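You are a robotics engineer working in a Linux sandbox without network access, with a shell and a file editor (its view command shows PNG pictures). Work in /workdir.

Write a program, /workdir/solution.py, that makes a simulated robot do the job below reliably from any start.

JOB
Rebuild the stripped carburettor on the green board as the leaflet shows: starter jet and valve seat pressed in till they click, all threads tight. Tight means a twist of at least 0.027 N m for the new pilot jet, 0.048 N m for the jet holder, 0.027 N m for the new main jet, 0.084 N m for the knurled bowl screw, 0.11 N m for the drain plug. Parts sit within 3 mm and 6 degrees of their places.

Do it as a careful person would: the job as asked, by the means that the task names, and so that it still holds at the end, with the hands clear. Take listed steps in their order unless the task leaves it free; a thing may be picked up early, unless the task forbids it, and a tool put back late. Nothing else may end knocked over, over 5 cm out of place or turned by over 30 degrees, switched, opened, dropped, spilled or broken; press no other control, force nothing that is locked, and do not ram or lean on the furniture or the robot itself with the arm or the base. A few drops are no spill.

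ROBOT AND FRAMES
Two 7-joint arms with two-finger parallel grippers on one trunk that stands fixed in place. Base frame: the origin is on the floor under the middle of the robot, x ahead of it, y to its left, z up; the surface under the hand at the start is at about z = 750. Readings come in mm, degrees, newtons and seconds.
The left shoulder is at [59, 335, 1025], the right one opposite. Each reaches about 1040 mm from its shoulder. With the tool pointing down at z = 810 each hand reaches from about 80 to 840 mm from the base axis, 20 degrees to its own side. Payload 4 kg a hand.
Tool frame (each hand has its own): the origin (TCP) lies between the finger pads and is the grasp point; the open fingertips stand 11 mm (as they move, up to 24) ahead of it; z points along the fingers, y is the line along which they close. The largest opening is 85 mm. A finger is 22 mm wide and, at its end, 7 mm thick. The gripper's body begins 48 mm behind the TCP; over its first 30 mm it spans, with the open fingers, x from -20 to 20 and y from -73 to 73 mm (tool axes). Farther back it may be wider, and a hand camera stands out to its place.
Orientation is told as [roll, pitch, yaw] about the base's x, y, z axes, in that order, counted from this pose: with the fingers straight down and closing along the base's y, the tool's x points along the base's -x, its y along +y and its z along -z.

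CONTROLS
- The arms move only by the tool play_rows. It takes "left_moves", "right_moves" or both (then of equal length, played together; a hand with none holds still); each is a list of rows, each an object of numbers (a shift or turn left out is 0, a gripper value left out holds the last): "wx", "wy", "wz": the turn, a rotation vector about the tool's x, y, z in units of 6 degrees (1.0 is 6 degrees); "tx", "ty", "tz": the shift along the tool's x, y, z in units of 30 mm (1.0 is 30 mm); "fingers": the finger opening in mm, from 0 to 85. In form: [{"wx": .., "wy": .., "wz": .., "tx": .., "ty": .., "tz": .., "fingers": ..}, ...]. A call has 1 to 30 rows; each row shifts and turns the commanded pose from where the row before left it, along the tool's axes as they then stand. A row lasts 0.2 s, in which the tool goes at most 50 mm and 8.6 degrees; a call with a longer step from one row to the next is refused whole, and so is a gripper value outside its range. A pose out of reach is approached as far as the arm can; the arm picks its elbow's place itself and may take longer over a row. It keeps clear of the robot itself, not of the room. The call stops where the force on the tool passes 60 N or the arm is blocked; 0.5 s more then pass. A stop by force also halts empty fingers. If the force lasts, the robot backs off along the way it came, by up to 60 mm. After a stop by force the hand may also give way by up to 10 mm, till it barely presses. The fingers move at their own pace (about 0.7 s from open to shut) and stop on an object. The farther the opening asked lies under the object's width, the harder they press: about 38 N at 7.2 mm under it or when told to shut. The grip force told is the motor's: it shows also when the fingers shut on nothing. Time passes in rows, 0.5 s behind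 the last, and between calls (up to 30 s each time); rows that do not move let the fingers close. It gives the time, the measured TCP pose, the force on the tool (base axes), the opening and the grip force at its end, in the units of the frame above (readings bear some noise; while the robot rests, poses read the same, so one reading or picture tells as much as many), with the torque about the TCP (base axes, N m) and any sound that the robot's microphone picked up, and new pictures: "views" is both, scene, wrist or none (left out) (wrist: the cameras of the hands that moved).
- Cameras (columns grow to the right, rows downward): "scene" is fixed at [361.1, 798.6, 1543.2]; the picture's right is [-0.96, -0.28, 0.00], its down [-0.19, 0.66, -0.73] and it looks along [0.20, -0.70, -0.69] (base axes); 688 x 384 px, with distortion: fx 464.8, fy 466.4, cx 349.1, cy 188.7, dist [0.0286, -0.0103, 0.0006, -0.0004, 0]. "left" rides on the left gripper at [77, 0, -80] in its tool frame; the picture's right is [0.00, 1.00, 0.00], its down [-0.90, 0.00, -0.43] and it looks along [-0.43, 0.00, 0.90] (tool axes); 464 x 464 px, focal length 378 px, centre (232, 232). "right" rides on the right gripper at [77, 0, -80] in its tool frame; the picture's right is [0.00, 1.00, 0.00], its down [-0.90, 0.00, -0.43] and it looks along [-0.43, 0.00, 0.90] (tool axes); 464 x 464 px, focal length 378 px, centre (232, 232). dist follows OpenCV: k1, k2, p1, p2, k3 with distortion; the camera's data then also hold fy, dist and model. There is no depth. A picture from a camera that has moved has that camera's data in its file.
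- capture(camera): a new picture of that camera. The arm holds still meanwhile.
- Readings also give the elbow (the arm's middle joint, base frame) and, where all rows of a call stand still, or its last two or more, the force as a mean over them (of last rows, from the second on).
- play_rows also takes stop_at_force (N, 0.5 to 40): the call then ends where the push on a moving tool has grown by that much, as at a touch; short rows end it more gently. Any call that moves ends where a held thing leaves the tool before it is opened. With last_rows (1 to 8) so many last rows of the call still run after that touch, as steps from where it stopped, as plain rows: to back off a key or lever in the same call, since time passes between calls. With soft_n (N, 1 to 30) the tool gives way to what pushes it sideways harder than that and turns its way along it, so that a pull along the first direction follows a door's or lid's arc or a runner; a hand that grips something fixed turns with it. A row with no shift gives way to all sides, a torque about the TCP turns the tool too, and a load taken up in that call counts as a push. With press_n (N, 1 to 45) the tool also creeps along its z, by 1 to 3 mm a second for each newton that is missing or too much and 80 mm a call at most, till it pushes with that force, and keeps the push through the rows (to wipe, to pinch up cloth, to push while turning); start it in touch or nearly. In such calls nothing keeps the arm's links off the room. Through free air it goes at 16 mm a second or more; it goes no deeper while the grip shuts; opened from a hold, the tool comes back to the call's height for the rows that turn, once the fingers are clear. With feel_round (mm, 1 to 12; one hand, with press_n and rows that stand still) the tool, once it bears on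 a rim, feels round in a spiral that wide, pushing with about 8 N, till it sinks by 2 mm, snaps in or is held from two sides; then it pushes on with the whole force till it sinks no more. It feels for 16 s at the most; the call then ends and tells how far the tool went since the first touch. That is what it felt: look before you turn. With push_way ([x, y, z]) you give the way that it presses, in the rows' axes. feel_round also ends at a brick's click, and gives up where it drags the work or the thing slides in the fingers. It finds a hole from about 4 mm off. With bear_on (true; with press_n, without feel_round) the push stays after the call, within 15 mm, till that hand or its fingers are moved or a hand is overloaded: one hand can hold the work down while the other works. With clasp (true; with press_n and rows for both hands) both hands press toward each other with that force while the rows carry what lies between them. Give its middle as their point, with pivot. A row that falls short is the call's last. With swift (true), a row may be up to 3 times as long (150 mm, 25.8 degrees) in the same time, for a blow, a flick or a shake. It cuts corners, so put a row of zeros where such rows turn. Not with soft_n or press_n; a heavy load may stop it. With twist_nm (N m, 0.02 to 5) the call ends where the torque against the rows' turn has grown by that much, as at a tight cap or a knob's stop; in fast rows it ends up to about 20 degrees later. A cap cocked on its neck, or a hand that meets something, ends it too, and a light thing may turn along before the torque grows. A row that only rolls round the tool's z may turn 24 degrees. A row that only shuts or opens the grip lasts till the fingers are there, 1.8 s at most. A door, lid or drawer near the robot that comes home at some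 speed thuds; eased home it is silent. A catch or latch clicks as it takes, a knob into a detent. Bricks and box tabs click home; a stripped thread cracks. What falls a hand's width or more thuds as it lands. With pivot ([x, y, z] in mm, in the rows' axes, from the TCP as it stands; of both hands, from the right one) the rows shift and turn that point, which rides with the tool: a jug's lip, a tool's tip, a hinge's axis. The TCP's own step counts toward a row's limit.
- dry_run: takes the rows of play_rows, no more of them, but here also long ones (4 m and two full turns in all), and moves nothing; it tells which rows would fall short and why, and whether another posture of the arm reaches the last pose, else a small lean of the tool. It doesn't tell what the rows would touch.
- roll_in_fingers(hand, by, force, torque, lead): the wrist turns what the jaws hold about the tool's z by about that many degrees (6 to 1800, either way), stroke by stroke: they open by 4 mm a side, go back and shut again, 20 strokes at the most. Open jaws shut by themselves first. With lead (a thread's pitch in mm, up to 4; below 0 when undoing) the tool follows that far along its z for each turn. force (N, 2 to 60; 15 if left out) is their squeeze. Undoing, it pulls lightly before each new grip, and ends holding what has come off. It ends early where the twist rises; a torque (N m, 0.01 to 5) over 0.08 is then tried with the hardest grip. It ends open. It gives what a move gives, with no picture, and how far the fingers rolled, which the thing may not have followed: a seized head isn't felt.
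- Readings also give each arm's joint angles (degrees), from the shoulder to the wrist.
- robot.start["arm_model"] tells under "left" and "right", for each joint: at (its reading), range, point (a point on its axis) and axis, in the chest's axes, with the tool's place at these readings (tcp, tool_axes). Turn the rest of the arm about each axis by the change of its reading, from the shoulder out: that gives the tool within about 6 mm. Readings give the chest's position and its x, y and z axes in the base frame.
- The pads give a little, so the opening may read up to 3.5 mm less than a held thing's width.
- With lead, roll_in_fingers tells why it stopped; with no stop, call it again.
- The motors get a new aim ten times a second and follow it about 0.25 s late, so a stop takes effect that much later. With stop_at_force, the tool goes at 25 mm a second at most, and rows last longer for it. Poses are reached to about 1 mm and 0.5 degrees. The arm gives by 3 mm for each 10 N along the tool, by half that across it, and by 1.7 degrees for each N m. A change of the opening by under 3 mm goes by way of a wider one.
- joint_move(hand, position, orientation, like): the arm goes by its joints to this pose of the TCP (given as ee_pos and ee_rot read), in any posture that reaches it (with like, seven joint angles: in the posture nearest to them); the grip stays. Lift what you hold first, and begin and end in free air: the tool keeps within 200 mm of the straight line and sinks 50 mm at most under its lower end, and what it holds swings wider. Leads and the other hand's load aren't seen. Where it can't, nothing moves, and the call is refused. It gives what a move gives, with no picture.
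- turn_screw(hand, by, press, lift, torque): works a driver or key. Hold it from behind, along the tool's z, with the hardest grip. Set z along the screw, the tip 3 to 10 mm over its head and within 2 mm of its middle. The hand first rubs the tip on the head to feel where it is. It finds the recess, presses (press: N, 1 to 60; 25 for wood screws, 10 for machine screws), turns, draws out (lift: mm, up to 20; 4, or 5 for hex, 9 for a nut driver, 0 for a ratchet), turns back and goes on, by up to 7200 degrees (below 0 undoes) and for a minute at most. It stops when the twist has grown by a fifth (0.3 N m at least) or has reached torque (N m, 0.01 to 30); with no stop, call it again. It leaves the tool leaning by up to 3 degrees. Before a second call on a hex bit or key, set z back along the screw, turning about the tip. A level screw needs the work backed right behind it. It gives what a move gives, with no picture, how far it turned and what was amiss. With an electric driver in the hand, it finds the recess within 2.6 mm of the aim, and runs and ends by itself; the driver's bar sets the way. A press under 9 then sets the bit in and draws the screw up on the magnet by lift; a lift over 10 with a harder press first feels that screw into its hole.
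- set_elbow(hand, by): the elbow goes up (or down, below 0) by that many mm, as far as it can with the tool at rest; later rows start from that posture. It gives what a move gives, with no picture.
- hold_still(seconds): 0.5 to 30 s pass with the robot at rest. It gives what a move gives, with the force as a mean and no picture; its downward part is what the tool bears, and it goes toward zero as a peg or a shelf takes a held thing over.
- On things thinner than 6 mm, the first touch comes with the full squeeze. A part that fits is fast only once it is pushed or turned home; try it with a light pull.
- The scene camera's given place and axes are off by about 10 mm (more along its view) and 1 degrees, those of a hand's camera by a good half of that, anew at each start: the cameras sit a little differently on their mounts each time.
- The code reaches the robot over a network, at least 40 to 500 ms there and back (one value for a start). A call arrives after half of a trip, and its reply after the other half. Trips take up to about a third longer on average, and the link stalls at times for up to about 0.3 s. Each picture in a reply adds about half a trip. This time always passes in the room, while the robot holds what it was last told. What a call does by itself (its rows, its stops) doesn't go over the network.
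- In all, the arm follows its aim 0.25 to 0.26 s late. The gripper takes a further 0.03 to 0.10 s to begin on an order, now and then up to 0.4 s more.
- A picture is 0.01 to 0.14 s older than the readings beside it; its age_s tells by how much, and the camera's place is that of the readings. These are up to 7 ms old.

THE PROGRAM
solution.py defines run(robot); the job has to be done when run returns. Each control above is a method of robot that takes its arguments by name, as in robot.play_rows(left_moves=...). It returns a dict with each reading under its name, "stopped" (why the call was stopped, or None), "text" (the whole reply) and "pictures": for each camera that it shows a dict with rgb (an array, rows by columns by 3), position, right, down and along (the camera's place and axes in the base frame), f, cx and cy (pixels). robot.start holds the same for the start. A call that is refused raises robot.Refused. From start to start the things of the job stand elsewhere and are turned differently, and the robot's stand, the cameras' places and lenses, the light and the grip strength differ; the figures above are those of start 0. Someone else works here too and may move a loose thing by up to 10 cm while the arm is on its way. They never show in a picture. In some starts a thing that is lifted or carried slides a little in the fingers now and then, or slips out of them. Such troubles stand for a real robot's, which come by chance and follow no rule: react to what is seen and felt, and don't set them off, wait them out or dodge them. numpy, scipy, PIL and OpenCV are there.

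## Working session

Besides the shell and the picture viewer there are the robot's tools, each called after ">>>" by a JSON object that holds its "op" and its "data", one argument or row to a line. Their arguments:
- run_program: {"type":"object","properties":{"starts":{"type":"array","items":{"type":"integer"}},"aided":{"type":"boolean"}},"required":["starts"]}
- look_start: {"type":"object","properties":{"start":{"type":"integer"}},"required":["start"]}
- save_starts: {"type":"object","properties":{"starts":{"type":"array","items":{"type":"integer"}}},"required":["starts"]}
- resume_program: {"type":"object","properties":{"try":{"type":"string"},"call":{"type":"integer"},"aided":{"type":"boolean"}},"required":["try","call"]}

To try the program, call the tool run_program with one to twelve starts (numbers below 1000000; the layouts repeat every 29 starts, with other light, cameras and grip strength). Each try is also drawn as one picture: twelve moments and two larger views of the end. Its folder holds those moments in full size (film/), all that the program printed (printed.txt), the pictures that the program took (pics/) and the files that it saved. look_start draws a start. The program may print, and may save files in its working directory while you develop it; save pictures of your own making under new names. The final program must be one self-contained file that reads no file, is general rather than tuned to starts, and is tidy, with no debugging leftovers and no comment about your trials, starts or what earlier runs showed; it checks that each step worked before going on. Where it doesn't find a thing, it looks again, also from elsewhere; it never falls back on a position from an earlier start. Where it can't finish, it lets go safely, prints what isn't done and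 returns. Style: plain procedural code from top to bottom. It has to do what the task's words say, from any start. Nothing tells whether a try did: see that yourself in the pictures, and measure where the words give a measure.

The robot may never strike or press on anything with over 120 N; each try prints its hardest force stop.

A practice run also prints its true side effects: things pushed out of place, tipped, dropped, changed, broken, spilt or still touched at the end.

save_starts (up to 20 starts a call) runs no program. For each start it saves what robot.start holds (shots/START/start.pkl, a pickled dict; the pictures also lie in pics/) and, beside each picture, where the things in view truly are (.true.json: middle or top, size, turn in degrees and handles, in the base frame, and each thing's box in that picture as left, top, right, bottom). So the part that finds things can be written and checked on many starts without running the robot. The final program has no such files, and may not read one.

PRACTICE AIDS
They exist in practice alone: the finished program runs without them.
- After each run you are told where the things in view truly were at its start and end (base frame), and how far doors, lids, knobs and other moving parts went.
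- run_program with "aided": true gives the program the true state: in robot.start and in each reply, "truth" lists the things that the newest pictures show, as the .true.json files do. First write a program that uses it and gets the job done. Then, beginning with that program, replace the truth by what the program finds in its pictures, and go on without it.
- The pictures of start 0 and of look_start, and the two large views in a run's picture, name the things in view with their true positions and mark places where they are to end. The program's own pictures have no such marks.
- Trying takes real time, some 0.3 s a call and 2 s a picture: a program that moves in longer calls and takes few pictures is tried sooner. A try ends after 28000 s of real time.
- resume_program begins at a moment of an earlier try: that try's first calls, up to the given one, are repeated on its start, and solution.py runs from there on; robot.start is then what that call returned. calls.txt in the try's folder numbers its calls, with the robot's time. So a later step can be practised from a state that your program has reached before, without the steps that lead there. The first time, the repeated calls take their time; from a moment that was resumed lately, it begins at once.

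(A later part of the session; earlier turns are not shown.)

```bash
cd /workdir && W=230 ./lg 232; W=230 ./lg 317; W=330 ./lg 291
```

```text
== /workdir/runs/026_start232
 13.1 calibrate left [-2.6 1. 0.4 -0.5 0.2 -0.4]
 37.4 calibrate right [4. 2.6 -4.9 0.6 0.2 -0.4]
 50.1 survey (300,) 16
 50.1 body (([510.6, -25.3, 762.4]), -210) 0.53 (([508., -23., 830.]), 0, 150.0)
 50.1 search #18 jet baffle 0.75 [626. -50.6 768.2]; valve seat 0.70 [635.1 46.3 768.8]; float bowl 0.70 [483.6 -199.2 785.5]; main jet 0.66 [677.2 254.3 767.9]; pilot jet 0.66 [648.3 172.4 769.8]; drain plug 0.65 [582.6 -33
 88.2 inspect #20 starter jet -> starter jet 0.67 [488.1 129.1 772.3]; pilot jet 0.39 [487.7 129.2 769.7]; float needle 0.32 [488.4 129.4 770.1] | true (([488., 129., 772.]), 0, 110.0)
 88.2 TAKE starter jet right cost 2.6 lean 0 u 102 grip [6. 0. 36.4] 
 95.7 grip #21 d [0.3 0. 0.] tilt 0.3 m 0.73 w 6.4 g 21 true-est [0. 0.5 -0.1] T0
 100.3 grip #22 d [-0.1 -0.1 0.] tilt 0.5 m 0.62 w 6.4 g 20 true-est [0.6 0. -0.5] T0
 100.3 body #22 d [-0.2 0. -0.] 0.0 m 0.70
 107.2 HEARD snap
 107.2 advance True foot [-21.9 -18.7 1.4] F [-0.3 -0.2 0.6]
 109.5 release foot [-21.7 -20.1 -3.2] [-3.3 0.2 11.9]
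 116.9 body #24 d [0.1 -0. -0.1] 0.0 m 0.69
 116.9 seen #24 starter jet merit 0.64 miss [-0.1 0.4 -0.9] tilt 0.5 yaw 1 true miss [0.1 0.3 0.2] T0
 129.3 inspect #26 pilot jet -> pilot jet 0.71 [647.7 172.8 769.8]; float needle 0.38 [649. 172.6 770.] | true (([648., 173., 769.]), 0, 62.0)
 129.3 TAKE pilot jet left cost 2.3 lean 0 u 180 grip [6. 0. 32.9] 
 141.6 grip #27 d [-0. -0.1 -0.] tilt 0.1 m 0.85 w 7.3 g 21 true-est [0.3 -0.3 0.4] T0
 146.9 grip #28 d [0.2 0. 0.] tilt 0.7 m 0.81 w 7.3 g 20 true-est [-0. 0.3 0.5] T0
 146.9 body #28 d [-0.2 -0.2 -0.] -0.1 m 0.64
 154.2 advance True foot [20.5 0. 8.5] F [0.3 -0.1 0.]
 417.9 strokes 25 67(-0.04) 67 67 67 67 67 67 67 67 67 67 67 67 67 67 66 67 67 66 66 67 67 66 67 66 67(-0.04) 67 67 67 67 67 67 66 9!(0.05) 11!(0.00) total 2244
 422.4 body #30 d [-0. 0.2 -0.4] 0.1 m 0.66
 422.4 seen #30 pilot jet merit 0.72 miss [0.2 -0.1 -0.7] tilt 0.2 yaw 4 true miss [0.1 -0.6 -0.5] T0
 428.4 inspect #32 valve seat -> valve seat 0.68 [635. 46.7 768.7]; main jet 0.48 [635.7 48.8 768.]; jet holder 0.36 [633.1 45.6 771.4] | true (([635., 47., 769.]), 0, 62.0)
 428.4 TAKE valve seat left cost 7.1 lean 0 u 41 grip [3.3 0. 31.4] 
 441.9 grip #33 d [-0.8 0.1 0.1] tilt 2.3 m 0.69 w 11.5 g 21 true-est [1.4 -0.7 -0.6] T1
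 448.0 grip #34 d [0.4 0.1 -0.1] tilt 0.3 m 0.59 w 11.5 g 21 true-est [-0.1 -0.3 -1.1] T2
 448.0 body #34 d [0.1 0. -0.] -0.1 m 0.61
 454.9 HEARD snap
 454.9 advance True foot [-14.3 -0. 5.1] F [-0.2 -0.1 -0.2]
 457.1 HEARD pop
 457.1 release foot [-15.3 -0.1 3.8] [-3.6 4.9 13.7]
 458.8 HEARD pop
 465.0 body #36 d [-0.1 -0. 0.] -0.0 m 0.67
 465.0 seen #36 valve seat merit 0.79 miss [0.1 0.1 -0.1] tilt 0.4 yaw 1 true miss [-0.1 0. 0.6] T0
 477.2 inspect #38 jet holder -> jet holder 0.69 [643.1 -18.2 771.3]; main jet 0.39 [642.6 -19.9 768.] | true (([643., -18., 771.]), 0, -62.0)
 477.2 TAKE jet holder right cost 2.2 lean 0 u 208 grip [0. 0. 36.4] 
 490.7 grip #39 d [-0.6 -0.1 0.] tilt 0.6 m 0.65 w 10.0 g 20 true-est [0.2 -0.4 0.3] T0
 496.8 grip #40 d [0.1 0.1 0.1] tilt 0.6 m 0.64 w 10.0 g 21 true-est [0.6 0.7 -0.7] T0
 496.8 body #40 d [-0. -0.2 0.1] 0.1 m 0.63
 503.4 advance False foot [5.1 -0.1 13.5] F [-0.4 0.4 3.7]
 569.8 HEARD snap
 591.6 strokes 230 279(-0.05) 300 301 301 301 301 153!(0.03) 2!(0.07) total 2166
 596.1 body #42 d [-0.3 0.4 0.3] -0.0 m 0.66
 596.1 seen #42 jet holder merit 0.68 miss [0. -0. 0.2] tilt 0.4 yaw 45 true miss [-0.2 -0.4 0.7] T0
 609.1 inspect #44 main jet -> main jet 0.64 [677.2 254.3 767.9] | true (([677., 255., 768.]), 0, 114.0)
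 609.1 TAKE main jet left cost 2.3 lean 0 u 180 grip [0. 0. 30.7] 
 617.9 grip #45 d [-0.4 0. -0.] tilt 0.3 m 0.75 w 8.0 g 21 true-est [-0. 0.5 -0.1] T1
 624.0 grip #46 d [-0. 0.5 0.] tilt 0.1 m 0.67 w 8.0 g 20 true-est [0.3 0. -0.2] T1
 624.0 body #46 d [0.4 0.1 0.] -0.2 m 0.64
 630.6 advance True foot [4.7 -0.4 27.2] F [0.2 0.3 0.2]
 720.3 strokes 230 277 300 301 301 300 300 158!(0.04) 1!(0.02) total 2168
 724.7 body #48 d [0. -0.2 -0.2] 0.2 m 0.64
 724.7 seen #48 main jet merit 0.58 miss [-0.1 0.2 -0.4] tilt 0.1 yaw 26 true miss [-0.6 -0.3 -0.2] T0
 730.2 inspect #50 float needle -> float needle 0.61 [661.2 150.6 769.7] | true (([661., 151., 770.]), 0, -109.0)
 730.2 TAKE float needle left cost 4.3 lean 0 u 167 grip [2.2 0. 30.9] 
 745.0 grip #51 d [-0.8 -0. -0.] tilt 0.1 m 0.71 w 4.3 g 18 true-est [-0.3 -0.4 -0.4] T1
 748.8 grip #52 d [0.2 -0. 0.] tilt 0.7 m 0.71 w 4.3 g 18 true-est [0.1 -0.2 -0.3] T1
 748.8 body #52 d [-0.1 -0.2 -0.] -0.0 m 0.66
 756.4 advance True foot [-14.8 0.4 13.] F [0.7 0.1 0.4]
 756.4 release foot [-14.8 0.4 13.] [0.7 0.1 0.4]
 762.8 body #54 d [-0.3 0.4 -0.2] 0.0 m 0.66
 762.8 seen #54 float needle merit 0.51 miss [0. 0.1 0.8] tilt 0.3 yaw -6 true miss [0. -0.3 0.8] T0
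 778.5 inspect #56 jet baffle -> jet baffle 0.83 [626.1 -50.2 768.3]; drain plug 0.43 [626.4 -48.9 770.9] | true (([626., -50., 768.]), 0, -175.0)
 778.5 TAKE jet baffle right cost 3.7 lean 0 u 183 grip [0. 0. 28.4] 
 792.3 grip #57 d [-0.2 0.1 0.1] tilt 0.2 m 0.61 w 17.1 g 20 true-est [0. -0.3 -0.4] T1
 797.0 grip #58 d [0. -0. 0.1] tilt 0.5 m 0.67 w 17.1 g 21 true-est [-0.1 0.3 -0.7] T0
 797.0 body #58 d [0. -0.1 0.1] -0.1 m 0.66
 803.7 advance True foot [5.8 1.8 27.4] F [0.8 -0.1 0.7]
 804.8 grip #59 d [-0.1 0. 0.1] tilt 0.6 m 0.70 w 17.1 g 21 true-est [0.4 0.4 -0.9] T0
 804.8 body #59 d [0.3 -0.2 0.1] -0.1 m 0.66
 812.6 advance False foot [4.7 -0.2 16.3] F [0.1 -0.8 0.9]
 812.6 release foot [4.7 -0.2 16.3] [0.1 -0.8 0.9]
 815.5 PRINT Trouble with the jet baffle: there is no free sight of the place.
 823.4 body #61 d [-0.1 0.5 0.1] 0.2 m 0.66
 872.1 survey (260, None) 16
 872.1 search #77 jet baffle 0.46 [730.5 -68.6 759.] T90
 892.5 inspect #79 jet baffle -> jet baffle 0.36 [730.5 -67.5 757.3] T98 | true (([507., -23., 888.]), 0, 110.0)
 907.6 inspect #81 jet baffle -> | true (([507., -23., 888.]), 0, 110.0)
 907.6 PRINT Trouble with the jet baffle: there is no way to get at it.
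 928.5 body #83 d [0.1 -0.3 -0.3] -0.0 m 0.64
 941.2 inspect #85 jet baffle -> jet baffle 0.37 [730.8 -67.1 757.6] T100 | true (([507., -23., 888.]), 0, 110.0)
 941.2 PRINT Trouble with the jet baffle: there is no way to get at it.
 959.8 body #87 d [-0.3 0.2 0.1] -0.0 m 0.68
 965.3 inspect #89 jet baffle -> | true (([507., -23., 888.]), 0, 110.0)
 973.1 inspect #91 jet baffle -> | true (([507., -23., 888.]), 0, 110.0)
 981.3 inspect #93 jet baffle -> | true (([507., -23., 888.]), 0, 110.0)
 996.5 inspect #95 jet baffle -> jet baffle 0.45 [613. 158.6 771.5] T81 | true (([507., -23., 888.]), 0, 110.0)
 996.5 TAKE jet baffle left cost 6.5 lean 6 u 196 grip [-11.8 0. 25.6] -> relay [490.4 143.1 771.7]
1008.0 PRINT Trouble with the jet baffle: the fingers did not get it.
1017.3 body #97 d [0. 0. -0.2] 0.1 m 0.63
1025.3 PRINT Not fitted: jet baffle, twin float, gasket, float bowl, first screw, second screw, copper washer, drain plug, intake collar.
1025.3 end real 1976 cpu 95 pics 97
== /workdir/runs/027_start317
 12.9 calibrate left [-8.9 -2.5 2.2 0.1 0.1 0.3]
 39.6 calibrate right [-4.9 4.9 -2.9 0. 0.6 0.1]
 53.3 survey (300,) 16
 53.3 body (([539. , 92.8, 762.5]), -176) 0.58 (([535., 93., 830.]), 0, -176.0)
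 53.3 search #18 jet baffle 0.69 [444.6 405.3 756.1]; float bowl 0.65 [448.8 -67.3 785.9]; main jet 0.63 [564.9 9.7 768.2]; jet holder 0.60 [391.5 100.6 759.5]; valve seat 0.59 [508.8 389.5 756.9]; drain plug 0.59 [460.5 -231.
 87.5 inspect #20 twin float -> twin float 0.57 [538.2 321.5 774.3] | true (([538., 322., 774.]), 0, 167.0)
 87.5 TAKE twin float left cost 1.9 lean 0 u 169 grip [8. 0. 29.9] 
 101.6 grip #21 d [-1.1 -0. -0.5] tilt 2.1 m 0.59 w 44.7 g 28 true-est [0.3 -0.4 1.6] T0
 105.8 grip #22 d [0.1 0. 0.] tilt 0.3 m 0.51 w 44.7 g 28 true-est [0.5 0. 0.9] T2
 105.8 body #22 d [-0.2 0.2 0.] 0.0 m 0.56
 111.6 advance True foot [-1. -0.4 6.6] F [0.8 0.2 0.3]
 111.6 release foot [-1. -0.4 6.6] [0.8 0.2 0.3]
 118.3 body #24 d [0.6 -0.2 -0.2] 0.1 m 0.52
 118.3 seen #24 twin float merit 0.60 miss [0.1 -0.4 -0.8] tilt 0.9 yaw 0 true miss [-0.4 -0.2 -0.8] T0
 130.9 inspect #26 gasket -> gasket 1.06 [604.6 -80. 771.8] | true (([605., -80., 772.]), 0, -90.0)
 130.9 TAKE gasket right cost 3.4 lean 0 u 245 grip [0. 0. 16.] 
 144.9 grip #27 d [-0.1 -0.2 0.7] tilt 0.7 m 0.79 w 58.7 g 27 true-est [0.7 0.8 -1.5] T0
 150.6 grip #28 d [-0.3 0.1 0.3] tilt 0.4 m 0.73 w 58.7 g 28 true-est [0.4 0.7 -1.] T1
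 150.6 body #28 d [-0.1 -0.1 -0.1] -0.0 m 0.68
 160.6 advance False foot [-0.4 0. 3.2] F [0.9 -0.7 4.8]
 160.6 release foot [-0.4 0. 3.2] [0.9 -0.7 4.8]
 168.2 body #30 d [-0.2 -0.2 0.2] -0.0 m 0.68
 168.2 seen #30 gasket merit 0.70 miss [0.3 0.2 -0.3] tilt 0.3 yaw 0 true miss [-0.2 0.1 0.3] T0
 173.9 inspect #32 float bowl -> float bowl 0.69 [448.5 -67. 785.2] | true (([449., -67., 786.]), 0, -116.0)
 173.9 TAKE float bowl right cost 2.1 lean 0 u 209 grip [0. 0. 39.3] 
 188.2 grip #33 d [-0. 0.1 -0.3] tilt 0.3 m 0.54 w 58.1 g 27 true-est [0.7 -0.1 -0.6] T1
 192.6 grip #34 d [-0.1 0.1 -0.] tilt 0.1 m 0.58 w 58.1 g 28 true-est [0.6 0.6 0.3] T0
 192.6 body #34 d [0.2 0.2 -0.] 0.1 m 0.63
 201.8 advance False foot [-0.2 -0.4 2.5] F [0.1 -1.1 3.3]
 201.8 release foot [-0.2 -0.4 2.5] [0.1 -1.1 3.3]
 209.3 body #36 d [-0.3 -0.3 0.] -0.2 m 0.70
 209.3 seen #36 float bowl merit 0.64 miss [-0.2 -0.1 -0.] tilt 0.2 yaw 0 true miss [-0.1 0.1 0.6] T0
 215.5 inspect #38 first screw -> first screw 1.03 [624.8 -162. 793.4] | true None
 215.5 TAKE first screw right cost 2.6 lean 0 u 148 grip [0. 0. 74.4] 
 226.0 grip #39 d [-0.8 -0.1 0.1] tilt 1.3 m 0.71 w 12.2 g 28 None
 230.1 grip #40 d [-0.1 0. 0.1] tilt 0.0 m 0.71 w 12.2 g 28 None
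 230.1 body #40 d [0. 0.1 -0.1] 0.1 m 0.76
 238.0 advance False foot [45.8 0.2 25.3] F [0. 1.2 -0.6]
 238.0 release foot [45.8 0.2 25.3] [0. 1.2 -0.6]
 343.4 strokes 300 301 301 300 300[F6] 301 301 127!(0.00) 6!(-0.08) total 2237
 348.4 body #42 d [-0. 0.4 -0.] -0.3 m 0.62
 348.4 seen #42 first screw merit 0.62 miss [-0.1 0. 0.6] tilt 0.4 yaw 3 None
 354.8 inspect #44 second screw -> second screw 0.93 [624.6 -207.2 793.7] | true None
 354.8 TAKE second screw right cost 5.1 lean 10 u 166 grip [-8.7 0. 73.7] 
 369.4 grip #45 d [-0. -0.4 0.2] tilt 0.4 m 0.65 w 12.9 g 28 None
 374.9 grip #46 d [-0.4 0.2 0.1] tilt 0.2 m 0.68 w 12.9 g 28 None
 374.9 body #46 d [0.7 -0.3 0.] 0.5 m 0.64
 382.5 advance True foot [-46.6 -0.5 41.5] F [-0.9 0.5 0.1]
 383.4 grip #47 d [-0.2 -0.2 0.1] tilt 0.3 m 0.66 w 12.9 g 28 None
 383.4 body #47 d [-0. 0.2 0.] -0.2 m 0.65
 391.3 advance False foot [-47. 0.2 27.6] F [0.9 0.5 0.2]
 391.3 release foot [-47. 0.2 27.6] [0.9 0.5 0.2]
 502.5 strokes 300 300 301 300 300 301 300(0.05) 121!(-0.05) 6!(-0.06) total 2229
 507.5 body #49 d [-0.4 0.5 -0.1] -0.4 m 0.66
 507.5 seen #49 second screw merit 0.67 miss [0. -0.1 0.8] tilt 0.7 yaw 7 None
 513.7 inspect #51 copper washer -> copper washer 1.07 [554.8 -161.9 772.1] | true (([555., -162., 772.]), 0, -90.0)
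 513.7 TAKE copper washer right cost 3.7 lean 0 u 160 grip [0. 0. 21.9] 
 522.0 grip #52 d [0.3 -0. 0.1] tilt 0.1 m 0.79 w 16.9 g 28 true-est [-0.2 -0.6 0.1] T1
 526.0 grip #53 d [-0.1 -0. 0.1] tilt 0.5 m 0.83 w 16.9 g 28 true-est [0. -0.1 -0.2] T1
 526.0 body #53 d [-0. 0.1 -0.] 0.4 m 0.64
 532.7 advance False foot [1. -0.7 51.5] F [-0.9 -0.8 3.9]
 532.7 release foot [1. -0.7 51.5] [-0.9 -0.8 3.9]
 540.3 body #55 d [0.2 -0.2 -0.] -0.3 m 0.63
 540.3 seen #55 copper washer merit 0.72 miss [1.6 -0.9 1.5] tilt 0.5 yaw -0 true miss [1.6 -0.8 1.] T6
 546.7 inspect #57 drain plug -> drain plug 0.64 [460.8 -231. 771.2]; jet baffle 0.34 [460.4 -230.5 768.6] | true (([461., -231., 771.]), 0, -63.0)
 546.7 TAKE drain plug right cost 2.0 lean 0 u 223 grip [0. 0. 34.9] 
 561.1 grip #58 d [-0.4 0.2 0.1] tilt 0.7 m 0.66 w 13.8 g 28 true-est [0.7 -0.4 -0.5] T0
 567.6 grip #59 d [0.8 -0.3 0.1] tilt 2.2 m 0.74 w 13.8 g 28 true-est [-0.6 -0.4 1.9] T1
 567.6 body #59 d [-0.6 -0.3 -0.] -0.2 m 0.58
 570.7 advance True foot [0.3 -0.1 52.2] F [0.1 -0.3 -0.3]
 571.7 grip #60 d [0.8 0.1 0.1] tilt 0.4 m 0.58 w 13.8 g 28 true-est [-0.9 -0.2 1.8] T1
 571.7 body #60 d [0.1 0.2 0.] 0.0 m 0.62
 578.3 advance True foot [0.1 0.3 52.] F [0.3 -0.4 0.3]
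 579.4 grip #61 d [-0. 0.1 0.] tilt 0.5 m 0.61 w 13.8 g 27 true-est [-1.6 0.3 1.2] T1
 579.4 body #61 d [0.1 0.1 -0.] 0.1 m 0.59
 586.1 advance True foot [0.6 1. 52.1] F [0.6 -0.3 -0.2]
 587.1 grip #62 d [-0.1 -0. 0.] tilt 0.6 m 0.60 w 13.8 g 28 true-est [-1.2 0.1 1.1] T1
 587.1 body #62 d [0.2 -0.2 0.] 0.0 m 0.58
 593.9 advance True foot [-2.2 -0.5 52.] F [-0.9 0.4 1.1]
 594.9 grip #63 d [-0.1 0. 0.] tilt 0.7 m 0.62 w 13.8 g 28 true-est [-0.9 -0.4 0.9] T1
 594.9 body #63 d [-0.5 -0.1 0.] 0.1 m 0.57
 601.8 advance True foot [-0.7 1.5 52.1] F [-0.9 0.4 0.3]
 602.7 grip #64 d [-0. -0. 0.] tilt 0.7 m 0.61 w 13.8 g 28 true-est [-0.5 0. 1.4] T1
 602.7 body #64 d [-0.1 0.2 0.1] -0.1 m 0.57
 609.4 advance True foot [-0. -0.4 51.8] F [0. -0.4 -0.1]
 610.4 PRINT Trouble with the drain plug: it does not go in.
 622.8 advance True foot [462.6 -230.8 763.7] F [0.4 -0.8 0.]
 622.8 release foot [96.6 317.9 -101.4] [0.4 -0.8 0.]
 632.5 body #66 d [0.2 0.2 0.2] 0.1 m 0.57
 638.9 inspect #68 drain plug -> drain plug 0.67 [462. -231.6 771.2]; jet baffle 0.35 [461.2 -231.2 768.7] | true (([462., -232., 771.]), 0, -63.0)
 638.9 TAKE drain plug right cost 1.9 lean 0 u 42 grip [0. 0. 34.9] 
 648.9 grip #69 d [-0.4 0.1 0.1] tilt 1.3 m 0.73 w 13.9 g 28 true-est [0.3 -0.1 -0.7] T0
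 660.4 grip #70 d [0.2 -0.2 0.2] tilt 0.3 m 0.72 w 13.9 g 28 true-est [0.4 0.3 -0.1] T0
 660.4 body #70 d [0.1 -0.1 -0.1] -0.0 m 0.59
 667.5 advance False foot [-0. -0.2 46.7] F [1.7 0. 3.6]
 749.3 strokes 230 276 300 300 300 301 121!(-0.13) 5!(-0.13) total 1832
 754.2 body #72 d [0.1 -0.6 -0.1] -0.1 m 0.61
 754.2 seen #72 drain plug merit 0.58 miss [0.1 -0.3 -0.5] tilt 0.9 yaw 44 true miss [-0.3 0.1 -0.4] T0
 760.8 inspect #74 intake collar -> intake collar 1.02 [470.2 -185.1 786.] T90 | true (([471., -185., 787.]), 90, 180.0)
 760.8 TAKE intake collar right cost 2.7 lean 25 u 55 grip [0. 0. 14.1] 
 774.9 grip #75 d [-0.2 0.2 -0.1] tilt 0.4 m 0.66 w 49.5 g 28 true-est [0.2 -0.6 -0.7] T90
 780.8 grip #76 d [-0. -0.2 0.] tilt 0.1 m 0.64 w 49.5 g 28 true-est [0.3 -0.3 -0.8] T90
 780.8 body #76 d [-0.5 0. 0.] 0.1 m 0.49
 788.7 advance False foot [60.4 -0.6 -27.3] F [-3.5 -0.4 0.8]
 788.7 release foot [60.4 -0.6 -27.3] [-3.5 -0.4 0.8]
 798.5 body #78 d [0.2 0.1 -0.1] -0.4 m 0.54
 798.5 seen #78 intake collar merit 0.75 miss [-1.2 -0.1 -0.6] tilt 1.3 yaw 0 true miss [-1. 0.5 0.3] T90
 807.2 PRINT Not fitted: starter jet, pilot jet, valve seat, jet holder, main jet, float needle, jet baffle.
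 807.2 end real 1405 cpu 49 pics 78
== /workdir/runs/027_start291
 14.0 calibrate left [3.7 -5.3 9.6 -0.1 0.5 -0.6]
 40.8 calibrate right [0.8 -2.6 4.4 0. -0.6 -0.6]
 54.1 survey (300,) 16
 54.1 body (([615.4, -40.2, 762.6]), -90) 0.41 (([615., -44., 830.]), 0, -90.0)
 54.1 search #18 jet baffle 0.79 [621.4 112. 768.]; jet holder 0.64 [668.8 56.8 771.4]; twin float 0.62 [484.8 90.8 774.6]; main jet 0.60 [686.8 110.7 768.]; pilot jet 0.59 [609.4 72.9 770.]; starter jet 0.57 [487.5 -74. 772.5]; valve seat 0.51 [457.8 -63.6 757.1]; float bowl 0.49 [482.9 -370.4 779.9] T13; drain plug 
 91.3 zero rows [[0.68 0.47 0.47 0.47]
 [0.34 0.25 0.25 0.25]
 [-0.1 -0.1 -0.2 -0.2]]
 103.5 steps 0 [[0.47 1.55 1.41 1.41 2.82 2.9 2.9 2.9 2.84 1.63 1.63 0.32 0.32 0.32]
 [0.25 0.14 0.12 0.12 0.25 -0.74 -0.74 -0.74 -0.82 0.07 0.07 -0.4 -0.4 -0.4]
 [-0.2 -0.1 -0.2 -0.1 0. -0.2 -0.2 -0.2 -0.2 -0.3 -0.3 0.2 0.3 0.3]]
 115.7 steps 1 [[0.32 0.45 0.51 0.51 0.15 0.22 0.28 0.22 0.22 0.47 0.33 0.4 0.4 0.55]
 [-0.4 0.54 0.61 0.61 1.57 1.51 0.81 0.73 0.73 -0.53 -0.54 -0.46 -0.46 -1.37]
 [0.3 0.5 0.6 0.6 0.3 0.4 0.4 0.3 0.3 0.6 0.4 0.4 0.4 0.3]]
 127.9 steps 2 [[0.61 0.61 0.69 0.69 0.69 0.49 0.63 0.63 0.49 0.49 0.49 0.69 0.69 0.76]
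 [-1.3 -1.3 -1.36 -1.36 -1.36 -1.59 -1.58 -1.58 -1.59 -1.59 -1.59 -1.36 -1.36 -1.42]
 [0.3 1.4 1.4 1.4 1.4 2.3 2.3 2.3 1.3 1.3 1.3 0.5 0.5 -0.7]]
 136.7 one [[0.14 -0.59 1.3 0.76 0.58]
 [-0.77 -0.55 0.61 0.28 -0.09]
 [-1.1 0.4 1.9 -0.2 -0.3]]
 150.4 slow [[-1.4 0.47 -0.48 0.61 -0.94]
 [-1.05 0.25 1.45 -0.51 -0.65]
 [0.6 -0.7 1. -0.5 -0.3]]
 164.3 still [[-0.65 0.78 0.11 0.46 -0.1]
 [0.94 0.78 -0.49 0.4 0.35]
 [-0.2 0. 0.6 -0.7 -0.5]]
 177.1 guard [[-0.32 -0.72 -0.61 -0.03 -0.08]
 [-0.38 0.08 0.51 -0.5 0.06]
 [0.9 -1.1 0.3 -0.5 -1.]]
 182.2 inspect #20 starter jet -> starter jet 0.57 [488. -73.8 772.6]; float needle 0.30 [488.1 -73.9 770.] | true (([488., -74., 772.]), 0, -24.0)
 182.2 TAKE starter jet right cost 2.6 lean 0 u 224 grip [6. 0. 36.4] 
 195.5 grip #21 d [-1.1 0.4 -0.] tilt 1.7 m 0.56 w 6.6 g 28 true-est [0. -0.3 0.4] T2
 200.1 grip #22 d [0.1 -0.1 0.] tilt 1.5 m 0.51 w 6.6 g 28 true-est [0.1 0.6 0.5] T2
 200.1 body #22 d [-0.3 -0.2 0.1] -0.1 m 0.61
 207.2 advance True foot [-21.8 -18.6 7.] F [0.2 -0.6 0.1]
 208.0 grip #23 d [-0. -0.3 -0.] tilt 0.3 m 0.55 w 6.6 g 27 true-est [0.1 -0.2 0.6] T1
 208.0 body #23 d [0.3 -0.3 0.1] -0.0 m 0.57
 215.1 HEARD snap
 215.1 advance False foot [-22. -18.8 1.2] F [-2.3 -1.8 2.6]
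 217.4 pressed [-6. -3.6 12.7]
 220.3 regrip [0.8 -0.8 0.1]
 235.6 pull -0.1:11 -0.1:12 -0.1:9 -0.1:10 -0.1:8 -0.1:8 -0.1:8 0.0:5 0.0:4 0.0:3 0.0:3 0.0:2 F [-1.4 -1.4 2.4]
 252.2 push -0.1:-4 -0.1:-4 -0.1:-5 -0.1:-6 -0.1:-7 -0.1:-8 -0.1:-9 -0.1:-10 -0.1:-9 0.0:-12 0.0:-12 0.0:-12 0.1:-15 F [-4.5 -3.9 15.1]
 258.2 HEARD pop
 258.2 regrip [0.8 0.3 -0.3]
 263.3 pull 1.3:1 1.8:0 3.1:0 3.7:-1 F [1.8 0.4 -1.2]
 267.6 regrip [0.3 0. -0.7]
 273.9 side 0.5:-2 0.6:-1 0.7:-2 0.9:-2 1.1:-4 F [-1.6 3.8 -0.7]
 285.4 side back -0.0:4 0.2:3 0.3:1 0.9:1 1.4:-1 1.7:-1 1.9:-3 1.9:-1 2.0:-3 F [0. -3.6 -0.1]
 288.8 regrip [0. 0.5 0.3]
 296.5 pull 0.8:0 0.6:0 1.8:0 3.0:1 3.9:-0 3.8:-0 F [0.1 0.6 -0.5]
 299.9 regrip [0.4 0.7 -0.7]
 302.1 top press
 309.7 advance touched [-0.5 0.1 1.]
 312.8 after [0.1 -1. -0.5]
 320.3 regrip [0.5 -0.4 0.7]
 328.0 pull 0.0:1 1.1:-0 2.0:0 2.0:1 3.0:-1 3.2:-1 F [-2.8 1.5 -0.6]
 334.0 regrip [-0.6 -1.1 0.3]
 340.6 body #25 d [-0.5 0.8 -0.1] -0.0 m 0.57
 340.6 seen #25 starter jet merit 0.60 miss [-0.3 0.3 -0.2] tilt 0.9 yaw 0 true miss [-0.7 0.2 0.9] T0
 346.3 inspect #27 valve seat -> valve seat 0.65 [458. -64. 757.2]; pilot jet 0.42 [456.8 -65.3 757.7]; main jet 0.40 [455.8 -63.4 756.] | true (([458., -64., 757.]), 0, 59.0)
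 346.3 TAKE valve seat right cost 4.6 lean 0 u 145 grip [8. 0. 31.4] -> relay [484.9 5.4 763.]
 362.1 grip #28 d [-1.2 0. -0.] tilt 4.0 m 0.64 w 10.8 g 29 true-est [1.3 0.1 0.4] T0
 371.3 advance True foot [485.1 5.5 762.3] F [-0.4 -0.5 1.1]
 371.3 release foot [-44.9 -130.8 -103.5] [-0.4 -0.5 1.1]
 377.6 inspect #30 valve seat -> valve seat 0.73 [486. 6.5 769.2]; main jet 0.43 [483.8 6.9 768.]; jet holder 0.36 [487.2 6.8 771.4] | true (([486., 6., 769.]), 0, 89.0)
 377.6 TAKE valve seat right cost 6.7 lean 0 u 82 grip [-3.3 0. 31.4] 
 388.2 grip #31 d [-0.4 0.4 0.] tilt 1.1 m 0.53 w 11.2 g 29 true-est [0.9 -0.2 0.2] T2
 392.4 grip #32 d [-0. -0. 0.] tilt 1.3 m 0.47 w 11.2 g 29 true-est [0.6 -0.4 -0.4] T2
 392.4 body #32 d [-0.1 -0.1 0.1] -0.2 m 0.47
 399.1 advance True foot [-15.6 -0.2 8.2] F [-0.4 -0.1 0.6]
 401.6 HEARD snap
 401.6 pressed [-3.8 -2.3 13.4]
 405.8 HEARD snap
 408.1 regrip [0.3 0.6 2.5]
 424.2 pull 0.0:0 0.0:-2 0.0:-6 2.9:0[pop] 3.7:-1 4.5:1 4.4:1 5.5:-0 6.1:-0 7.2:-0 7.0:-0 8.2:0 F [0.3 -0.5 0.5]
 447.1 push 1.1:0 0.9:-0 2.3:0 2.2:-0 3.3:-0 3.2:-0 4.3:0 5.2:0 6.6:-1 6.5:-1 7.0:-0 7.2:-1 8.2:-2[snap] 8.2:-3 8.2:-3 8.3:-4 8.3:-4 8.3:-6 F [-0.7 0.1 6.1]
 450.1 regrip [-0.1 0.4 0.]
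 451.4 pull -0.1:4 F [-1.4 -1.8 4.3]
 454.3 regrip [0.7 -0.6 1.3]
 460.7 side 0.0:-1 0.0:-1 0.1:-3 0.2:-5 0.2:-4 F [4.5 0.3 3.9]
 472.2 side back 0.0:3 0.0:3 0.1:1 0.1:1 0.2:-1 0.2:-1 0.2:-3 0.3:-3 0.4:-4 F [-4.2 0. 4.1]
 473.9 HEARD pop
 474.8 HEARD snap
 478.8 HEARD pop
 478.8 regrip [1.1 -0.2 0.3]
 486.4 pull 1.3:1 1.3:1 1.8:-1 2.8:0 4.0:-0 3.8:0 F [0.4 0.2 0.2]
 489.4 HEARD pop
 492.4 regrip [-0.5 0. 0.]
 494.6 top press
 507.1 advance touched [0.7 -0.5 -0.1]
 510.3 after [0.5 -0.3 -0.3]
 525.6 regrip [-0.9 -0.8 0.3]
 533.2 pull 0.9:-1 1.0:1 2.0:-1 3.0:-1 4.1:0 5.3:-1 F [-0.2 -0.2 -1.]
 539.1 regrip [-0.7 1.1 -0.1]
 546.2 body #34 d [0. 0. -0.1] 0.1 m 0.53
 546.2 seen #34 valve seat merit 0.67 miss [-0.1 -0.3 1.1] tilt 0.5 yaw -0 true miss [0.4 -0.7 0.9] T0
 553.6 PRINT Not fitted: pilot jet, jet holder, main jet, float needle, jet baffle, twin float, gasket, float bowl, first screw, second screw, copper washer, drain plug, intake collar.
 553.6 end real 946 cpu 56 pics 34
```

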